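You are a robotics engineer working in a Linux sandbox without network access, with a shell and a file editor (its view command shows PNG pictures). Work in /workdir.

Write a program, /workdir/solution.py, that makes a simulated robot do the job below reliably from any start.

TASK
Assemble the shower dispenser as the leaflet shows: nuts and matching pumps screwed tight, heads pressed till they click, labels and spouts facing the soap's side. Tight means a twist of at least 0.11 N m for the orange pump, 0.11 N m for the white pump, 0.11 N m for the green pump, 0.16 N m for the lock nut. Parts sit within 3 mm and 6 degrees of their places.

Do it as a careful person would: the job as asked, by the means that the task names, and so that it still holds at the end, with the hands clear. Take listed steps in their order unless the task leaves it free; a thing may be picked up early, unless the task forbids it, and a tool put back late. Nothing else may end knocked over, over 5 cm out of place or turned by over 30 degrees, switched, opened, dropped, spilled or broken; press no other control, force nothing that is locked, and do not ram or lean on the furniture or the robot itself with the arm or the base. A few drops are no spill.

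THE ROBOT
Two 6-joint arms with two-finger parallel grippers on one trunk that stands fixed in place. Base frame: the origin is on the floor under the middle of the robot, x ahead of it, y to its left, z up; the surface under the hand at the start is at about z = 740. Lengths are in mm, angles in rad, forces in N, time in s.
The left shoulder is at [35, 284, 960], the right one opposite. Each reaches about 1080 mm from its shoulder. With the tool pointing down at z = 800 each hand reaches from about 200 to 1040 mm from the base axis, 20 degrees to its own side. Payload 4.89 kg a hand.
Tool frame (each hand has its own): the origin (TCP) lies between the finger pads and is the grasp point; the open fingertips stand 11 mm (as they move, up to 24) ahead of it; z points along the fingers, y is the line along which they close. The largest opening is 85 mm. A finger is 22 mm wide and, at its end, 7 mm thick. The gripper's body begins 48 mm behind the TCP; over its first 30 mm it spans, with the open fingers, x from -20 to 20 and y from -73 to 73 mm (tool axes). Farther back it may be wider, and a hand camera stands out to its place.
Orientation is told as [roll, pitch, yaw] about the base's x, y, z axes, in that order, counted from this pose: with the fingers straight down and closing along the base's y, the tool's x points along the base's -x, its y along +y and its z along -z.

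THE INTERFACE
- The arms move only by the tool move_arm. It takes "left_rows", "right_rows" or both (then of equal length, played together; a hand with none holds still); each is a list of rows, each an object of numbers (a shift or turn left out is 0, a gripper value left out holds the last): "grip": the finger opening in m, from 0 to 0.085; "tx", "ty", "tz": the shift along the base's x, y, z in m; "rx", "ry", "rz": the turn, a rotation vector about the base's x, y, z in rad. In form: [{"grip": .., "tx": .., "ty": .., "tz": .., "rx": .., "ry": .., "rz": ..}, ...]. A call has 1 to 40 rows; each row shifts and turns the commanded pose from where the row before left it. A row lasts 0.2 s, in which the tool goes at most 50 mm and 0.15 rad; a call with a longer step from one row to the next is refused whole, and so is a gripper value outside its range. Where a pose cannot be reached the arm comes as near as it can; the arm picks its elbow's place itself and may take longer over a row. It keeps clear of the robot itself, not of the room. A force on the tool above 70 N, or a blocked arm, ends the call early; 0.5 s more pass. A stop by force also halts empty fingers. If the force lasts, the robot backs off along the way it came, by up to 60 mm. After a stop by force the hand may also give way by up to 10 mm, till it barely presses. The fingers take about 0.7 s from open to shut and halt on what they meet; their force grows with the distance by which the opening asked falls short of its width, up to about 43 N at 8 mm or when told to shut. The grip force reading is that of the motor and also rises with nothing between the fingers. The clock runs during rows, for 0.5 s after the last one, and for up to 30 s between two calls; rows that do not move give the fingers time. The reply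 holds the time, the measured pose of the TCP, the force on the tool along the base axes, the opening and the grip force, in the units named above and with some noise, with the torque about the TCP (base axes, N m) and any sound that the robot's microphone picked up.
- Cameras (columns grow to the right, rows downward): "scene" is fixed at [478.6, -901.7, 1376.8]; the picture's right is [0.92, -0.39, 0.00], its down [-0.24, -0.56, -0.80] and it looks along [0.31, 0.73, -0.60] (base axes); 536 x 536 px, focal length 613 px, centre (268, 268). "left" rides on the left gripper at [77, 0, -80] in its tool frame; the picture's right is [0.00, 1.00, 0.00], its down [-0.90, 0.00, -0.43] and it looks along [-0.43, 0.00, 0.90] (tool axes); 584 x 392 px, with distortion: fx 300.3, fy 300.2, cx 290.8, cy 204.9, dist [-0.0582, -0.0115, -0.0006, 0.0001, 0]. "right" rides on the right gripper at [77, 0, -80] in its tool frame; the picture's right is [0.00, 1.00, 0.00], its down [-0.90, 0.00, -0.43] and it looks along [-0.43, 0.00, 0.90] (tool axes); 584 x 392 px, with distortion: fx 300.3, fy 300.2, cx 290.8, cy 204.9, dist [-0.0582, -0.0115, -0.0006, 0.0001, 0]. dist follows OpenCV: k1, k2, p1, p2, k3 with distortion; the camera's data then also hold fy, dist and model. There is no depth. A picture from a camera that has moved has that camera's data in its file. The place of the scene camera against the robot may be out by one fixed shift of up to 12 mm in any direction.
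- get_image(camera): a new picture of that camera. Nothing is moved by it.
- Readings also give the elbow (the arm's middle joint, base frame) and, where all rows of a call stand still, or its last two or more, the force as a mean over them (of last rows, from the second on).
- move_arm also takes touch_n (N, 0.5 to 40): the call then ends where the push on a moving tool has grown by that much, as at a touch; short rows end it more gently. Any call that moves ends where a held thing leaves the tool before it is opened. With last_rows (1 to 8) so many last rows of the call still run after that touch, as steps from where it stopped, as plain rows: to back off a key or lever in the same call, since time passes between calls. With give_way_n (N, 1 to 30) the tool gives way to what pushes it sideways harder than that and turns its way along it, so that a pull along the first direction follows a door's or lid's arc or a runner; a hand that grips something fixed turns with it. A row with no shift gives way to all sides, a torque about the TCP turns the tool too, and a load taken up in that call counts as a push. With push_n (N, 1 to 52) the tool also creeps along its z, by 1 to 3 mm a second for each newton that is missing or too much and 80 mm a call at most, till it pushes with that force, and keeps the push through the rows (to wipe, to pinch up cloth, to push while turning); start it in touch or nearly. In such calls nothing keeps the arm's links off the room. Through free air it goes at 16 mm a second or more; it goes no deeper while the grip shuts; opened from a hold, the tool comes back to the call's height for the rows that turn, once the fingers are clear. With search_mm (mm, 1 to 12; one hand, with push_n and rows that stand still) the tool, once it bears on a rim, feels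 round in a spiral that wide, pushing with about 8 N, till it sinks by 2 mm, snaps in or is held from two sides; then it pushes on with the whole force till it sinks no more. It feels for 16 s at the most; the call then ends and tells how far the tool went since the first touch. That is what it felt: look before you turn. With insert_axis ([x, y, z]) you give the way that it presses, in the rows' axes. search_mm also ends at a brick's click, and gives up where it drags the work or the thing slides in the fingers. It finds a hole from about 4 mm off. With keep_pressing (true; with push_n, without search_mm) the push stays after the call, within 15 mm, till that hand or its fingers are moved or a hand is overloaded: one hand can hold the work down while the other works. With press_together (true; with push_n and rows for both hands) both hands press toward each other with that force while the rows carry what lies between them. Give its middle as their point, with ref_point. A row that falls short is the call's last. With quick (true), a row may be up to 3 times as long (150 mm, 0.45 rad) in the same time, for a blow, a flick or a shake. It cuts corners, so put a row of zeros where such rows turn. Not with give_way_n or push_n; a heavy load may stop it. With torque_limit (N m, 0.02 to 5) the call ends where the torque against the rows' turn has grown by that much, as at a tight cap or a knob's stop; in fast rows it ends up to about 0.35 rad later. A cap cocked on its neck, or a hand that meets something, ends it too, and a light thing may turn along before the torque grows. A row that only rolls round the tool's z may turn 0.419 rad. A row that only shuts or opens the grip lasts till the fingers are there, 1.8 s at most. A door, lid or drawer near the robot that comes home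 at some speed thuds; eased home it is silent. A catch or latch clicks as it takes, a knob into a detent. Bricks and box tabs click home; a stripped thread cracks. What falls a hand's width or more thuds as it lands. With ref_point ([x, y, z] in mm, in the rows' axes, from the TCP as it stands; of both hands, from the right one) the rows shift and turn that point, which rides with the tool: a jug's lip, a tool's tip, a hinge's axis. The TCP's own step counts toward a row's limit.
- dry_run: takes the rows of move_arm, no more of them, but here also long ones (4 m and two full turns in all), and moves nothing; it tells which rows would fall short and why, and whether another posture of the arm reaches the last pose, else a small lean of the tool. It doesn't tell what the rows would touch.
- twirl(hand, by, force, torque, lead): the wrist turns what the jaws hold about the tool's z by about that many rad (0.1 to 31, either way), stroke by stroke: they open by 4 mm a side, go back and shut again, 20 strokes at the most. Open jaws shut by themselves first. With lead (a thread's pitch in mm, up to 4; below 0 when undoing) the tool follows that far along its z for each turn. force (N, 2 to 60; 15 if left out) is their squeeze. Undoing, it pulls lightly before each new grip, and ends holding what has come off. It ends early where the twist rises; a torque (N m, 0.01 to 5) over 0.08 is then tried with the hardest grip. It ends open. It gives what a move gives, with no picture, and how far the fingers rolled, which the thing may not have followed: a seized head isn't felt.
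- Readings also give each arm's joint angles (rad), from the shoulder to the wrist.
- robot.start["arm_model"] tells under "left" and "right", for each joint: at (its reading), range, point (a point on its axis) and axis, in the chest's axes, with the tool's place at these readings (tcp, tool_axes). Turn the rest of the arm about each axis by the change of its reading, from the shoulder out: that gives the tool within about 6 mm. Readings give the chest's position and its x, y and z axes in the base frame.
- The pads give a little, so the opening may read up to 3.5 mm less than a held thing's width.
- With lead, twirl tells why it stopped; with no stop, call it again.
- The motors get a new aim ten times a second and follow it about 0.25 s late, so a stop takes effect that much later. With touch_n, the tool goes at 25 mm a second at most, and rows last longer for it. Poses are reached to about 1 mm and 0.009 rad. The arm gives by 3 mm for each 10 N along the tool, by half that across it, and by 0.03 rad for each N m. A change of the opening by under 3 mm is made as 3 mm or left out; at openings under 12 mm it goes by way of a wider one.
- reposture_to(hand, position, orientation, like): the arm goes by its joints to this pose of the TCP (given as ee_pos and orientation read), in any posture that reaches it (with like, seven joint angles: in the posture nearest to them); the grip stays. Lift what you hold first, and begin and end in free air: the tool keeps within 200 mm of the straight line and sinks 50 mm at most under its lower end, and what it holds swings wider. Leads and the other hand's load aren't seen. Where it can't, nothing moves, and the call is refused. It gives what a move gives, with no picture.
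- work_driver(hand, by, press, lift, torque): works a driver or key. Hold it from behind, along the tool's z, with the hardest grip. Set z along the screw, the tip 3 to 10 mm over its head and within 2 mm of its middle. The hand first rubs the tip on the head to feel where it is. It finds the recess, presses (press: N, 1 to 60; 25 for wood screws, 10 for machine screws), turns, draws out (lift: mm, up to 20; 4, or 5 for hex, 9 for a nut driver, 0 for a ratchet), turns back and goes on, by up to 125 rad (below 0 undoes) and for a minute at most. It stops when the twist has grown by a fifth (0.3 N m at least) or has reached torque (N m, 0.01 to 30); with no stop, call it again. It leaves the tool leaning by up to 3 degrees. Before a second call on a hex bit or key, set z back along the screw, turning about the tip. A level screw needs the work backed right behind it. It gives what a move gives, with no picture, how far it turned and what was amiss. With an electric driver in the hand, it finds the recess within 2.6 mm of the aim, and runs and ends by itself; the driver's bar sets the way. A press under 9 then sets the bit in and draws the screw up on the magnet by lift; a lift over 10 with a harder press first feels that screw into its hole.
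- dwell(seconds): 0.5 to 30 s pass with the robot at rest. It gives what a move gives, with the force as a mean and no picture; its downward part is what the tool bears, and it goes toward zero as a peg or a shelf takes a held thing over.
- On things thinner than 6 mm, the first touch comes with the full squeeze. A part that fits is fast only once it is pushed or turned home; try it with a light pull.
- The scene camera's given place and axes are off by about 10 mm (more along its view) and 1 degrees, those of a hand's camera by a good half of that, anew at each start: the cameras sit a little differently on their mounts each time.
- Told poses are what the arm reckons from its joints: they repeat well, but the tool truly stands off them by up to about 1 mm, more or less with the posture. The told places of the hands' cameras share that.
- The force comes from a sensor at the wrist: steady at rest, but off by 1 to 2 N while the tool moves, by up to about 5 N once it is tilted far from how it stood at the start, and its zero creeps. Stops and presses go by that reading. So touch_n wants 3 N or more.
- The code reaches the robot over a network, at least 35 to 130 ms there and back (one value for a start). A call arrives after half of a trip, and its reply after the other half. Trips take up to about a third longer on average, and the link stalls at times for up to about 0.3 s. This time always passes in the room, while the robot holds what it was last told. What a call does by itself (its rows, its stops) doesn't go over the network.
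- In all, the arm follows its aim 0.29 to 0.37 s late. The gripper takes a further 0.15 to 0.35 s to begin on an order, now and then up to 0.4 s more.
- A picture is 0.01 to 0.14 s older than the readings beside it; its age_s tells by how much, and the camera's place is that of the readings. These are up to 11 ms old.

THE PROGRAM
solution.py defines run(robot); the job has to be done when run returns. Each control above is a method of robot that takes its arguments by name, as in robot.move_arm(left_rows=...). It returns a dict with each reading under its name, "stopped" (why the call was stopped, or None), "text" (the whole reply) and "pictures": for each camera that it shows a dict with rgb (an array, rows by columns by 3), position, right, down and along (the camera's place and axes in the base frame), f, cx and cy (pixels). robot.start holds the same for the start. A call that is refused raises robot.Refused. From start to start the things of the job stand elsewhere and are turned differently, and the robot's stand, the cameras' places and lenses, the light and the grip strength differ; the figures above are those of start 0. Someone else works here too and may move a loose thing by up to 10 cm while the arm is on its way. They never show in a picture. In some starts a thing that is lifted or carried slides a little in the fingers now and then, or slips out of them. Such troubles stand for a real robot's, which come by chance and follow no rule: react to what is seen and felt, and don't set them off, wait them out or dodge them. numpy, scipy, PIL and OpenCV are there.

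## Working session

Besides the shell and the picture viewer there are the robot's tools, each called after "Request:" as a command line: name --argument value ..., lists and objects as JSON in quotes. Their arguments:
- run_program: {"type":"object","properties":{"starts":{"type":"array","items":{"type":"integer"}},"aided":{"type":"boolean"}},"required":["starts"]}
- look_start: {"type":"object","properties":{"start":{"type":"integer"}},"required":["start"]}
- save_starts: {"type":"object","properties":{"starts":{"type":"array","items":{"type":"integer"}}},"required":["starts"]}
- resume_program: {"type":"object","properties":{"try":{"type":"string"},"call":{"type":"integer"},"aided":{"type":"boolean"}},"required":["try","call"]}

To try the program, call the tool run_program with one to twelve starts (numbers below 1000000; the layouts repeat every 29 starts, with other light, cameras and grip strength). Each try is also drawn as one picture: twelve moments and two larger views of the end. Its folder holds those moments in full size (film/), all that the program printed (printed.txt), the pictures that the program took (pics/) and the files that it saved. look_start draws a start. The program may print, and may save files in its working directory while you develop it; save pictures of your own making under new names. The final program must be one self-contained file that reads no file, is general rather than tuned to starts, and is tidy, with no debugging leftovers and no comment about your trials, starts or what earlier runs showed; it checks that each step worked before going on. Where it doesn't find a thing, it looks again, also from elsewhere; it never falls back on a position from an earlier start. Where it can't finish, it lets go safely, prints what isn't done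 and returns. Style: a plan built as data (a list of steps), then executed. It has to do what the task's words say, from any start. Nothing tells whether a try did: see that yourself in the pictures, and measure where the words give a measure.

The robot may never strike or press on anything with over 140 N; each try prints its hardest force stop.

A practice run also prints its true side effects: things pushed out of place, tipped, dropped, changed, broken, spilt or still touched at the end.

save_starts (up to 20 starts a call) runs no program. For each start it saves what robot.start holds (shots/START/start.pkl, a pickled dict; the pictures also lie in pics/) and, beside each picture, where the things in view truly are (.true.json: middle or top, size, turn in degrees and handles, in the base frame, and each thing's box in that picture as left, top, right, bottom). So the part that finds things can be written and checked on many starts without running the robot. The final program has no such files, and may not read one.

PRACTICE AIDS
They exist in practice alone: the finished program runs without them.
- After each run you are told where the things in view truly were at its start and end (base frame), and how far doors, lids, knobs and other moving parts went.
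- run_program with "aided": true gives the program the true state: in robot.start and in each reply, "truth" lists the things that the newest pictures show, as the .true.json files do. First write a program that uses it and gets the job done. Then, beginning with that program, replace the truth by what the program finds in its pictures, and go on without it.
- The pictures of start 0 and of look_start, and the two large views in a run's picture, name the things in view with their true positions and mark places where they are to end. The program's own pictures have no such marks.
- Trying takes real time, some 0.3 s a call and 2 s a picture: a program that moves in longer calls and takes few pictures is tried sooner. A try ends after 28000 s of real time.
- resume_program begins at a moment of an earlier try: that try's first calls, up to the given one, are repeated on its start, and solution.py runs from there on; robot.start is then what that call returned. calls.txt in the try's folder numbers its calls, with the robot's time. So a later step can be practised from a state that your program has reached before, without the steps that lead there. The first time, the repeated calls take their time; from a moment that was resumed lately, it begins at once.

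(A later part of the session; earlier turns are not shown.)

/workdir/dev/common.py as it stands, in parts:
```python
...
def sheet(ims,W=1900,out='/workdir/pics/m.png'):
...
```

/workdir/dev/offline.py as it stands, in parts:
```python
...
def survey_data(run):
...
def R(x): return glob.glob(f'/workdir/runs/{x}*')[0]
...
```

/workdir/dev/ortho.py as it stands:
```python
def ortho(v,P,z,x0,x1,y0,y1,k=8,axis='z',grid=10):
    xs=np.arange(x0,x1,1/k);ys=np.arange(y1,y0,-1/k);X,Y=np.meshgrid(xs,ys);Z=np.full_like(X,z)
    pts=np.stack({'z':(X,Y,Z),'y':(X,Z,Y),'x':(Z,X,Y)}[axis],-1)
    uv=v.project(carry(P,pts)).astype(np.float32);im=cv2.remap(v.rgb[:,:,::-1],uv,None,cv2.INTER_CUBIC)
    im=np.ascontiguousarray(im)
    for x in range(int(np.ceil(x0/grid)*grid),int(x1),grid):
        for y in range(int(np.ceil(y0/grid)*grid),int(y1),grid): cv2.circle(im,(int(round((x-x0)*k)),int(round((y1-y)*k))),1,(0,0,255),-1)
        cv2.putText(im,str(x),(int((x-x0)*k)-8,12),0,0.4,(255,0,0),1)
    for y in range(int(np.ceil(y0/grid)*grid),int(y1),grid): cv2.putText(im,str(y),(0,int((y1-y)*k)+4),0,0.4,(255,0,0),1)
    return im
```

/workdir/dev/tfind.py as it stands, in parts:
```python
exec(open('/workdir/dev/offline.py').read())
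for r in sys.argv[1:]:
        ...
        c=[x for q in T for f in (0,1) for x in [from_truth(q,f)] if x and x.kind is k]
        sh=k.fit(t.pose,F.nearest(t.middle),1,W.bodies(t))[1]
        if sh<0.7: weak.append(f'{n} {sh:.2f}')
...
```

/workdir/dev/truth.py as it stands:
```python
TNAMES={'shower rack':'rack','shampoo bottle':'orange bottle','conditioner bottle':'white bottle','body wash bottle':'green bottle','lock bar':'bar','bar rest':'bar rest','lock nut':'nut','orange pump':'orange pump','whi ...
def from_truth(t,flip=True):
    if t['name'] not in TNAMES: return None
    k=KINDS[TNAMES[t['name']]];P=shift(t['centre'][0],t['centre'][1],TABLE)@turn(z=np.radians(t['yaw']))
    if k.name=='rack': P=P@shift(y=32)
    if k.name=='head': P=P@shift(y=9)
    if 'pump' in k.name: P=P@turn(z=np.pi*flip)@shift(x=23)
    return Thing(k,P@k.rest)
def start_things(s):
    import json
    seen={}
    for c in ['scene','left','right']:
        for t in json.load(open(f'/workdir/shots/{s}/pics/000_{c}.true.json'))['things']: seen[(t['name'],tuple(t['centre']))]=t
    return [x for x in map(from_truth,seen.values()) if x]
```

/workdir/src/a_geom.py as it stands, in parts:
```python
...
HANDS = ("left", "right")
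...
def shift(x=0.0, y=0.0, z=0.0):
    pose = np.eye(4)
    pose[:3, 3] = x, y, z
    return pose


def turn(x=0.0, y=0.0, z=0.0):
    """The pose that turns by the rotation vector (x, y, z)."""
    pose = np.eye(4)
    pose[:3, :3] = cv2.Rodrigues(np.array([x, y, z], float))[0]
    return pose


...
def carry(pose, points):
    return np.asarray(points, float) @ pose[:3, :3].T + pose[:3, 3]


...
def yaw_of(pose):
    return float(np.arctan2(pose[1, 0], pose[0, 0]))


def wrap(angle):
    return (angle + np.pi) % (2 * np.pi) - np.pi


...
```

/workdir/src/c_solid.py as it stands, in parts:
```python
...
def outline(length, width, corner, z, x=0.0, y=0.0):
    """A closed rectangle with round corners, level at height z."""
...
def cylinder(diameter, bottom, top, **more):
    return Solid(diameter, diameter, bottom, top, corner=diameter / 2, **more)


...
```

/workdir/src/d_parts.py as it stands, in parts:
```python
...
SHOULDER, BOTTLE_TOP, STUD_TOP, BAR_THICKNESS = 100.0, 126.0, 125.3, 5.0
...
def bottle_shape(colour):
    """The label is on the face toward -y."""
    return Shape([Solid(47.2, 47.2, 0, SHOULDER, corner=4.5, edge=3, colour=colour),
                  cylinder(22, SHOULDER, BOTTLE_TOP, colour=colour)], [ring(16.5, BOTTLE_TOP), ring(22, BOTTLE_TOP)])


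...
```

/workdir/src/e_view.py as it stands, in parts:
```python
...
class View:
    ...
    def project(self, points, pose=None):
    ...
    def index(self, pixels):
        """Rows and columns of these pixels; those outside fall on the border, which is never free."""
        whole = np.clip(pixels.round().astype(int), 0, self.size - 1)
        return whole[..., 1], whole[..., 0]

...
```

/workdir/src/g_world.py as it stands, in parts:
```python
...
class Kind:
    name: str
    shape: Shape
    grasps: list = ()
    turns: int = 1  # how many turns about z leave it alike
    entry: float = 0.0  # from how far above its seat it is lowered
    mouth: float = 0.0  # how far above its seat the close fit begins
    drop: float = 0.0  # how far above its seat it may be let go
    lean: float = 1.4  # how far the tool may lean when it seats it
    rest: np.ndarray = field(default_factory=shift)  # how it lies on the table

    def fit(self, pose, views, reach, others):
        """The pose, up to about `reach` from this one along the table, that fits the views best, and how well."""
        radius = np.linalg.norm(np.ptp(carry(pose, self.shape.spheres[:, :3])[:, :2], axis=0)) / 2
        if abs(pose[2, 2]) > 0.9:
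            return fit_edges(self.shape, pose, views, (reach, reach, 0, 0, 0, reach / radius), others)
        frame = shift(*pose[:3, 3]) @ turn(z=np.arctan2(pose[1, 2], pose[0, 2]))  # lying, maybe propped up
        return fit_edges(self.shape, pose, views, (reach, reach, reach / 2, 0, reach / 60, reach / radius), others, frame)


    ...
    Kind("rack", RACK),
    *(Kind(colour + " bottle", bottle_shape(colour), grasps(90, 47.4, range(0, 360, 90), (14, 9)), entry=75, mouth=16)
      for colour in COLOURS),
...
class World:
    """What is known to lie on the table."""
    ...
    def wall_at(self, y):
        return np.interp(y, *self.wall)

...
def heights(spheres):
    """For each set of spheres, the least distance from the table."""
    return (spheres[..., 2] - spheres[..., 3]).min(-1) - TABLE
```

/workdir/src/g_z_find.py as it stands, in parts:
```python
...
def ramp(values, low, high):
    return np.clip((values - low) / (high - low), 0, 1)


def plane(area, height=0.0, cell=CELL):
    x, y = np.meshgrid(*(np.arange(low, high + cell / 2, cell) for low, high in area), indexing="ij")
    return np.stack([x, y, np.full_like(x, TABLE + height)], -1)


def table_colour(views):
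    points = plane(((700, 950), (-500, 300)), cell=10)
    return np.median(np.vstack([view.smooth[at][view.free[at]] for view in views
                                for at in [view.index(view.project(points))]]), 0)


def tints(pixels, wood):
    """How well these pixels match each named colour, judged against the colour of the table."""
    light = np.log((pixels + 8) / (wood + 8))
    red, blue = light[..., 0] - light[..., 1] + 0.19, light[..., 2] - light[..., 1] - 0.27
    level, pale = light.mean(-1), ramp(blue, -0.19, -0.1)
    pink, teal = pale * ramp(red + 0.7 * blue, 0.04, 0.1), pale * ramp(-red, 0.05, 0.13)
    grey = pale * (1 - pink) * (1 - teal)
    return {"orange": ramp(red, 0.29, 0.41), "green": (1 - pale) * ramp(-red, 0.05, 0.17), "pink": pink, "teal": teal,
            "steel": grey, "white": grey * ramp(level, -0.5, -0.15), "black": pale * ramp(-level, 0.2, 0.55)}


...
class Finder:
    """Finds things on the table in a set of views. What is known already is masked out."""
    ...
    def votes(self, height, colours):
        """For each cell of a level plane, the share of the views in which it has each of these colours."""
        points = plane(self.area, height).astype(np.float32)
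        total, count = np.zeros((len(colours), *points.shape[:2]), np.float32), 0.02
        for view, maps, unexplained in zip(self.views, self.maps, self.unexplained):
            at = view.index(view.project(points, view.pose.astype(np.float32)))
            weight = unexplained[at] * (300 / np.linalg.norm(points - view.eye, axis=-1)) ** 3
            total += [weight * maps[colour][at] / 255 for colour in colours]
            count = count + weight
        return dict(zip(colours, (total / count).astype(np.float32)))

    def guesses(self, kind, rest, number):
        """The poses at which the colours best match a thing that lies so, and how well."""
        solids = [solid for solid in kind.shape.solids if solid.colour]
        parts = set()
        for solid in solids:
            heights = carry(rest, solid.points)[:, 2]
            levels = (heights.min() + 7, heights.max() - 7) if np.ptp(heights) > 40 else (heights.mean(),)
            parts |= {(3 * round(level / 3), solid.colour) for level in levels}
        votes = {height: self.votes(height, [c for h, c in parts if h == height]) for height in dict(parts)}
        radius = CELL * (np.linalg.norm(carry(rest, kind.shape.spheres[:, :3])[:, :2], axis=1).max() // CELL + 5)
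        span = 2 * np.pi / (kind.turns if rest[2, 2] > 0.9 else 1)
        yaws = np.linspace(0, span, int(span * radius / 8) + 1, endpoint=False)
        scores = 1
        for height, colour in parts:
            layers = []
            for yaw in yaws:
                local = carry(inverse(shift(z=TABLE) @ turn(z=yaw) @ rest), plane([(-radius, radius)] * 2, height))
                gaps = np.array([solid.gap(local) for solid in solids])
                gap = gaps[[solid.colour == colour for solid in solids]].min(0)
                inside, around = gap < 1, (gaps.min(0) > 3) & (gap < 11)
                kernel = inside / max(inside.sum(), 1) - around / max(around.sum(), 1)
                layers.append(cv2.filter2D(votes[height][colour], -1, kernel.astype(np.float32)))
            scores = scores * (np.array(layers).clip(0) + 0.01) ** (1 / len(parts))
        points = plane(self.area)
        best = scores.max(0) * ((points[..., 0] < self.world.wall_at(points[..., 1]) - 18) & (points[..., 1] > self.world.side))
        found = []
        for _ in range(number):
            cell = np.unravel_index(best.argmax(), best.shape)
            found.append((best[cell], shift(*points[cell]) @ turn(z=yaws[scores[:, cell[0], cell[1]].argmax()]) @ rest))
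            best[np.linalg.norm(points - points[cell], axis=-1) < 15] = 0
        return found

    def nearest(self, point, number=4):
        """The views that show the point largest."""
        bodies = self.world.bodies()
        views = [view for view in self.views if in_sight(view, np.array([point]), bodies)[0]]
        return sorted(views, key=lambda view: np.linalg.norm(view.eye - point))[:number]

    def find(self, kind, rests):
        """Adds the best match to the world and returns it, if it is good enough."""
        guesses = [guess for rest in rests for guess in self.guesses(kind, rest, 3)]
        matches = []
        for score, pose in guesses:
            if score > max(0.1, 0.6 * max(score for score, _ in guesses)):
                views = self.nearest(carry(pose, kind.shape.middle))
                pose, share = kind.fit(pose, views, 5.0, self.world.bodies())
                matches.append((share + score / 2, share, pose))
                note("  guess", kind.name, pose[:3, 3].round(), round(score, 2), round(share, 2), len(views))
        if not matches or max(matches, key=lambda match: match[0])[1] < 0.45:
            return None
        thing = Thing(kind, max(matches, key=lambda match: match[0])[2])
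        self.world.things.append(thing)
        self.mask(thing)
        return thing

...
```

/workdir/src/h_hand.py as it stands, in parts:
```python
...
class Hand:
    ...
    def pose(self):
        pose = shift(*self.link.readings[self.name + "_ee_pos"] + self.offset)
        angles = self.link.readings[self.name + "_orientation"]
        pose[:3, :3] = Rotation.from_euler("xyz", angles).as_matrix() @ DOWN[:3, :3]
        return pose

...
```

View /workdir/pics/m.png

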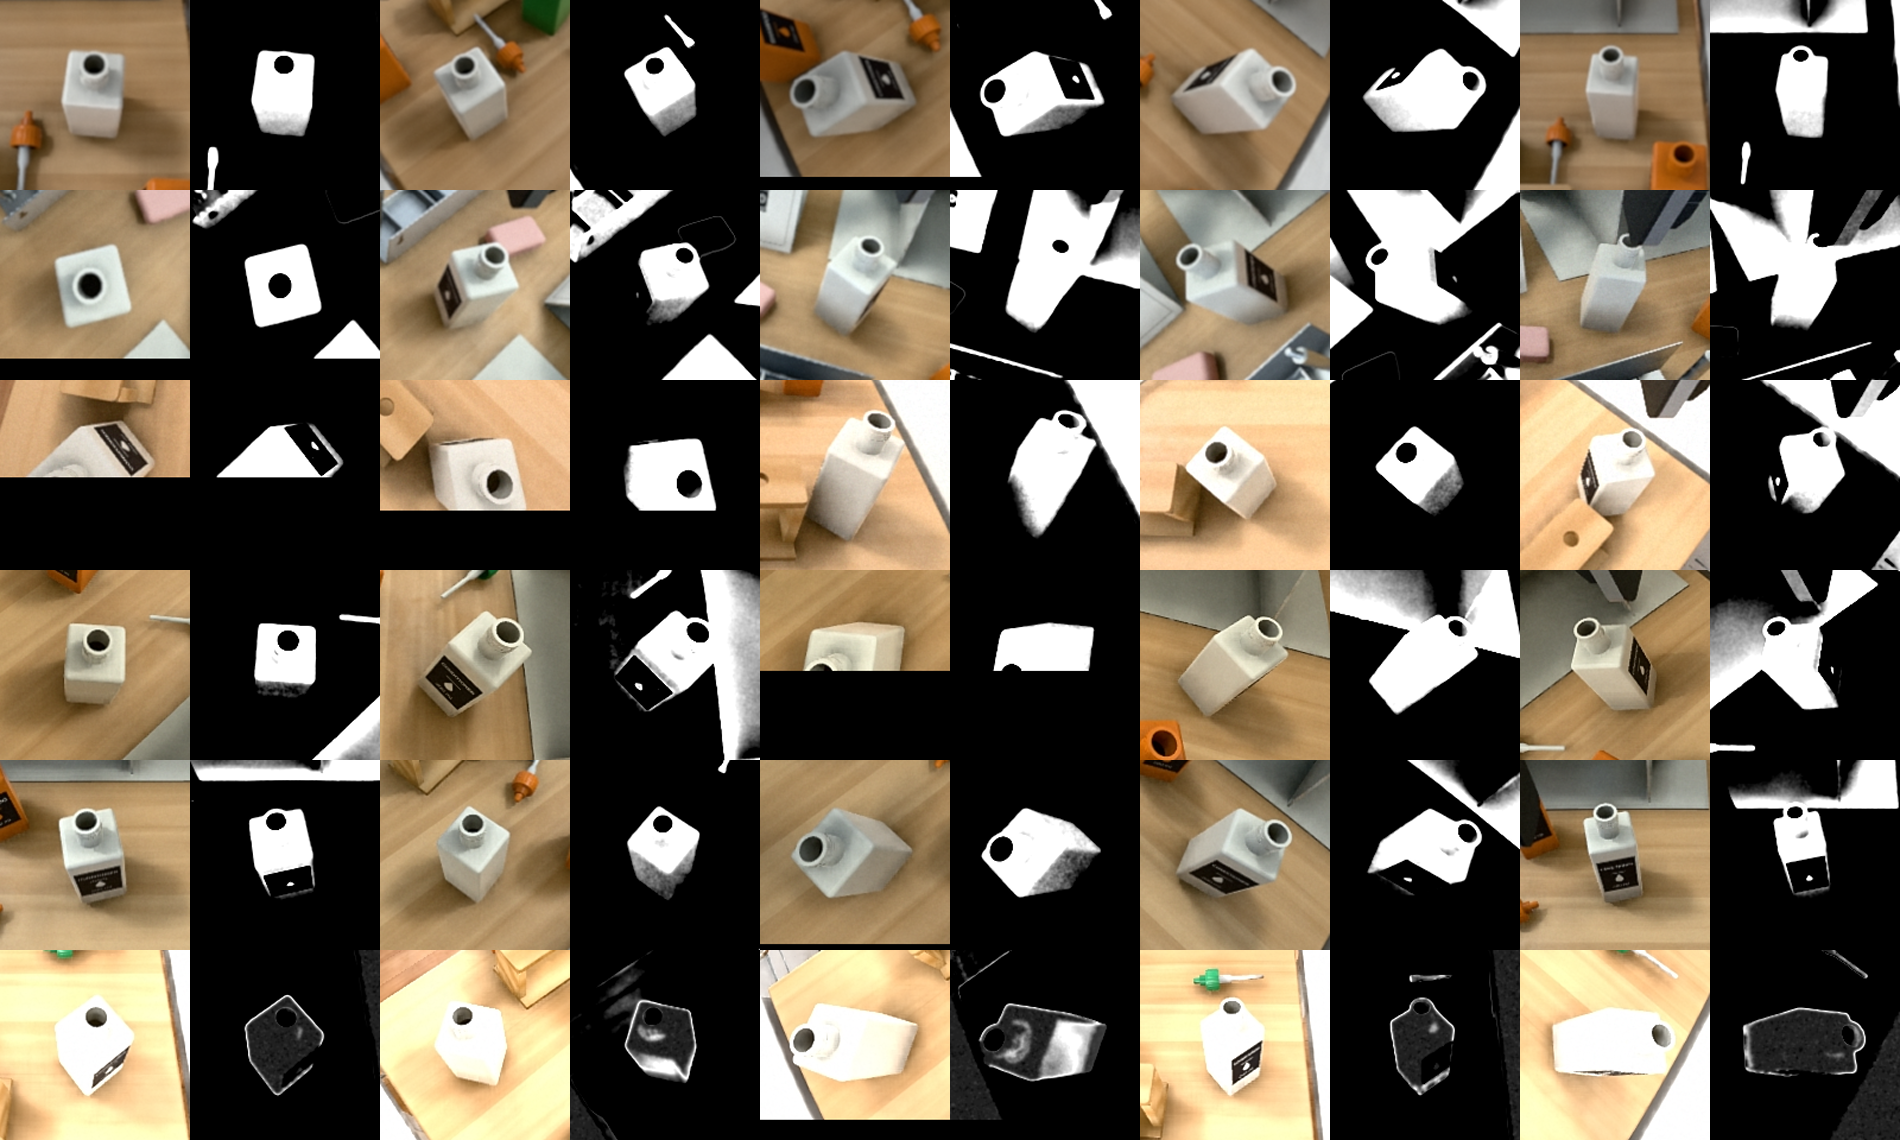

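```bash
cd /workdir; export OMP_NUM_THREADS=1 OPENBLAS_NUM_THREADS=1; python - <<'E'
p='src/g_z_find.py';s=open(p).read()
a=s.index('def table_colour');b=s.index('def tints')
s=s[:a]+'''def table_colour(views):
    """The table's colour as it would show if no channel were overexposed."""
    points = plane(((700, 950), (-500, 300)), cell=5)
    pixels = 1 + np.vstack([view.smooth[at][view.free[at]] for view in views for at in [view.index(view.project(points))]])
    wooden = pixels[pixels[:, 0] > 1.25 * pixels[:, 2]]
    sound = wooden[wooden[:, 0] <= max(250, np.percentile(wooden[:, 0], 10))]
    return np.median(sound / sound[:, 1:2], 0) * np.median(wooden[:, 1])


'''+s[b:]
s=s.replace('''    pink, teal = pale * ramp(red + 0.7 * blue, 0.04, 0.1), pale * ramp(-red, 0.05, 0.13)
''','''    tinted = pale * ramp(-pixels.min(-1), -245, -232)
    pink, teal = tinted * ramp(red + 0.7 * blue, 0.04, 0.1), tinted * ramp(-red, 0.05, 0.13)
''')
s=s.replace("total += [weight * maps[colour][at] / 255 for colour in colours]","total += [weight * np.max([maps[name][at] for name in colour.split()], 0) / 255 for colour in colours]")
a=s.index('        best = scores.max(0)');b=s.index('    def nearest')
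s=s[:a]+'''        scores *= (points[..., 0] < self.world.wall_at(points[..., 1]) - 18) & (points[..., 1] > self.world.side)
        found = []
        for _ in range(number):
            turned, *cell = np.unravel_index(scores.argmax(), scores.shape)
            place = points[tuple(cell)]
            found.append((scores.max(), shift(*place) @ turn(z=yaws[turned]) @ rest))
            alike = abs((yaws - yaws[turned] + span / 2) % span - span / 2) < 0.4 + 4 / radius
            scores[alike[:, None, None] & (np.linalg.norm(points - place, axis=-1) < 15)] = 0
        return found

'''+s[b:]
s=s.replace('''    def nearest(self, point, number=4):
        """The views that show the point largest."""
        bodies = self.world.bodies()
''','''    def nearest(self, point, *skip, number=4):
        """The views that show the point largest."""
        bodies = self.world.bodies(*skip)
''')
s=s.replace("self.guesses(kind, rest, 3)","self.guesses(kind, rest, 6)")
s=s.replace('''        for score, pose in guesses:
            if score > max(0.1, 0.6 * max(score for score, _ in guesses)):
''','''        for score, pose in sorted(guesses, key=lambda guess: -guess[0]):
            if score > max(0.1, 0.6 * max(score for score, _ in guesses)) and all(match[1] < 0.88 for match in matches):
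''')
open(p,'w').write(s)
p='src/d_parts.py';s=open(p).read()
s=s.replace('''corner=4.5, edge=3, colour=colour),
                  cylinder(22, SHOULDER, BOTTLE_TOP, colour=colour)]''','''corner=4.5, edge=3, colour=colour + " black"),
                  cylinder(22, SHOULDER, BOTTLE_TOP, colour=colour + " black")]''')
open(p,'w').write(s)
p='dev/tfind.py';s=open(p).read()
s=s.replace("F.nearest(t.middle)","F.nearest(t.middle,t)")
open(p,'w').write(s)
E
(python dev/tfind.py 019_start{87,88,89,90,91,92} > /tmp/a.txt 2>&1 &  python dev/tfind.py 019_start{93,94,95,96,97,98} > /tmp/b.txt 2>&1; wait); cat /tmp/a.txt /tmp/b.txt
```

```text
start87 24s [] ['dish 0.70', 'holder 0.66'] [ 985.  985. 1025. 1022.] -647.5
start88 24s ['w[0.27 0.02 0.16 0.59]', 'white bottle off 3.4 0.19'] ['white bottle 0.65', 'holder 0.59'] [988. 988. 980. 978.] -645.0
start89 23s ['o[ nan 0.42 0.13  nan]', 'white bottle off 3.6 0.20'] ['white bottle 0.49'] [ 988.  988.  988. 1000.] -600.0
start90 22s [] [] [ 988.  988. 1015. 1015.] -500.0
start91 22s [] ['green pump 0.60'] [988. 988. 990. 992.] -647.5
start92 23s [] [] [ 985.  985. 1010. 1015.] -547.5
start93 23s ['w[0.38  nan 0.11 0.33]', 'white bottle off 0.8 2.56'] ['white bottle 0.61', 'holder 0.64'] [ 988.  988. 1020. 1002.] -497.5
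start94 23s ['white bottle MISSING'] ['dish 0.69'] [1082. 1072. 1068. 1065.] -635.0
start95 22s [] [] [988. 988. 990. 995.] -647.5
start96 23s [] ['holder 0.68'] [ 988.  985. 1008. 1000.] -552.5
start97 23s ['o[0.14  nan 0.15 0.26]'] [] [988. 988. 990. 990.] -550.0
start98 23s ['white bottle MISSING'] ['holder 0.66'] [ 988.  988. 1000.  995.] -597.5
```

```bash
cd /workdir; export OMP_NUM_THREADS=1 OPENBLAS_NUM_THREADS=1; cat > dev/t3.py <<'E'
exec(open('/workdir/dev/offline.py').read())
name=sys.argv[1];ims=[]
for r in sys.argv[2:]:
    V,T=survey_data(R(r));g=[x for q in T for x in [from_truth(q)] if x and x.kind.name==name][0]
    for h in HANDS:
        vs=[v for v in V if v.hand==h];w=table_colour(vs)
        for v in vs: v.wood=w
    x,y=g.pose[:2,3];W=World();W.things=[from_truth(q) for q in T if q['name'] in('shower rack','lock bar')];F=Finder(V,W,((x-100,x+100),(y-100,y+100)))
    for z in (6,50,93,114):
        for c in ('white','white black'):
            m=F.votes(z,[c])[c];im=cv2.resize(np.repeat((255*m).astype(np.uint8)[...,None],3,2),(230,230),interpolation=cv2.INTER_NEAREST)
            q=(carry(g.pose,outline(47,47,0,0))[:,:2]-(x-101.25,y-101.25))*230/202.5
            cv2.polylines(im,[q[:,::-1].astype(np.int32)],True,(0,0,255));ims.append(np.ascontiguousarray(im[::-1,::-1]))
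    print(r,[(round(float(s),2),(p-g.pose)[:2,3].round(),round(wrap(4*(yaw_of(p)-yaw_of(g.pose)))/4,2)) for s,p in F.guesses(g.kind,g.kind.rest,3)])
sheet(ims)
E
python dev/t3.py 'white bottle' 019_start{88,89,93,94,98}
```

```text
019_start88 [(0.23, array([10.,  5.]), 0.47), (0.23, array([10.,  5.]), 0.47), (0.23, array([10.,  5.]), 0.47)]
019_start89 [(0.3, array([-12.,   0.]), 0.66), (0.3, array([-12.,   0.]), 0.66), (0.3, array([-12.,   0.]), 0.66)]
019_start93 [(0.23, array([-5., -8.]), 0.33), (0.23, array([-5., -8.]), 0.33), (0.23, array([-5., -8.]), 0.33)]
019_start94 [(0.29, array([10.,  0.]), 0.56), (0.29, array([10.,  0.]), 0.56), (0.29, array([10.,  0.]), 0.56)]
019_start98 [(0.27, array([10.,  8.]), -0.49), (0.27, array([10.,  8.]), -0.49), (0.27, array([10.,  8.]), -0.49)]
```

View /workdir/pics/m.png

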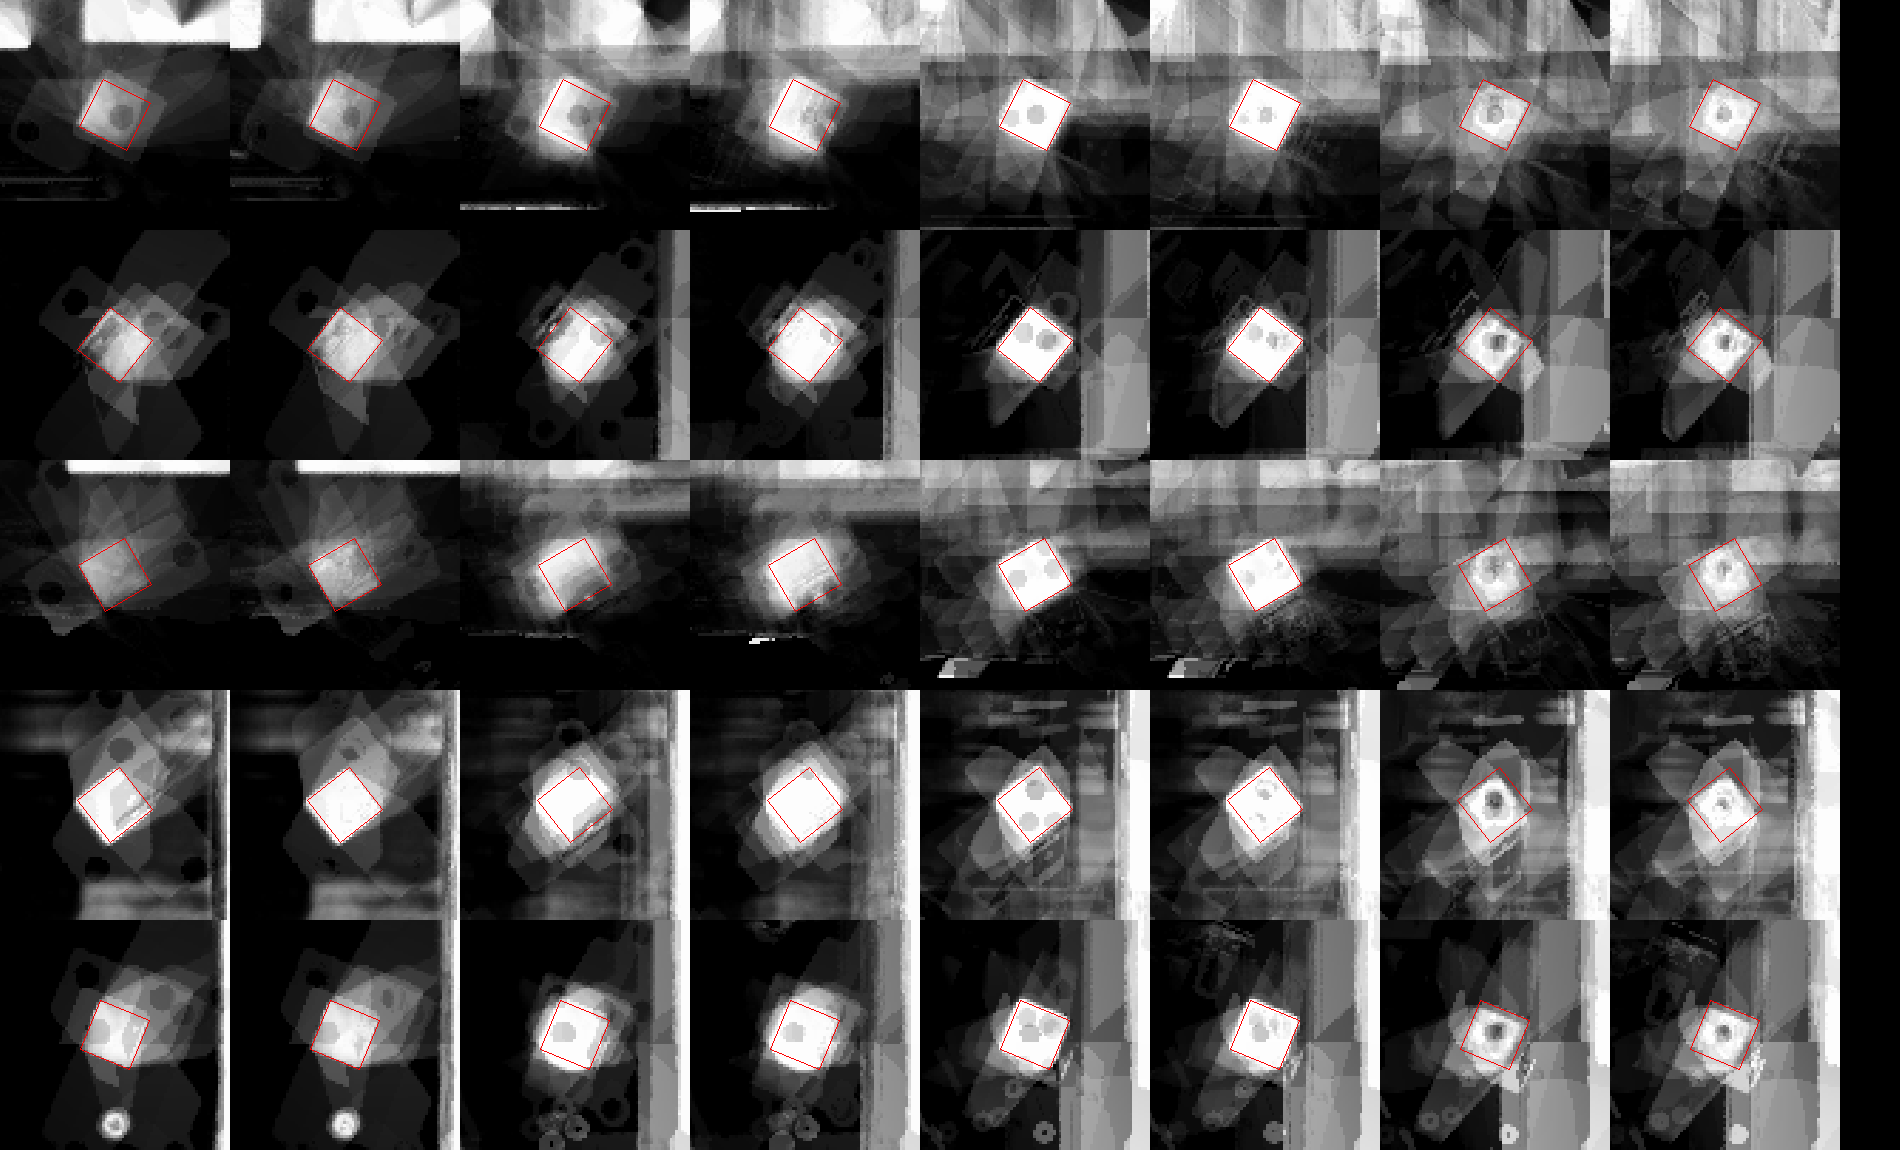

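```bash
cd /workdir; export OMP_NUM_THREADS=1 OPENBLAS_NUM_THREADS=1; python - <<'E'
p='src/d_parts.py';s=open(p).read()
s=s.replace('''cylinder(22, SHOULDER, BOTTLE_TOP, colour=colour + " black")]''','''cylinder(22, SHOULDER, BOTTLE_TOP)]''')
open(p,'w').write(s)
p='src/g_z_find.py';s=open(p).read()
s=s.replace("span = 2 * np.pi / (kind.turns if rest[2, 2] > 0.9 else 1)","span = 2 * np.pi / (1 if abs(rest[2, 2]) < 0.9 else 4 if kind.labelled else kind.turns)")
s=s.replace("(heights.min() + 7, heights.max() - 7)","(heights.min() + 5, heights.max() - 4)")
open(p,'w').write(s)
p='src/g_world.py';s=open(p).read()
s=s.replace("    rest: np.ndarray = field","    labelled: bool = False  # only a label tells its four sides apart\n    rest: np.ndarray = field").replace("entry=75, mouth=16)","entry=75, mouth=16, labelled=True)")
open(p,'w').write(s)
E
(python dev/tfind.py 019_start{88,89,93} > /tmp/a.txt 2>&1 &  python dev/tfind.py 019_start{94,98,91} > /tmp/b.txt 2>&1; wait); cat /tmp/a.txt /tmp/b.txt
```

```text
start88 21s [] ['holder 0.59'] [988. 988. 980. 978.] -645.0
start89 20s ['o[ nan 0.42 0.13  nan]'] [] [ 988.  988.  988. 1000.] -600.0
start93 20s [] ['holder 0.64'] [ 988.  988. 1020. 1002.] -497.5
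start94 21s [] ['dish 0.69'] [1082. 1072. 1068. 1065.] -635.0
start98 20s ['w[0.05 0.18 0.07  nan]'] ['holder 0.66'] [ 988.  988. 1000.  995.] -597.5
start91 20s [] ['green pump 0.60'] [988. 988. 990. 992.] -647.5
```

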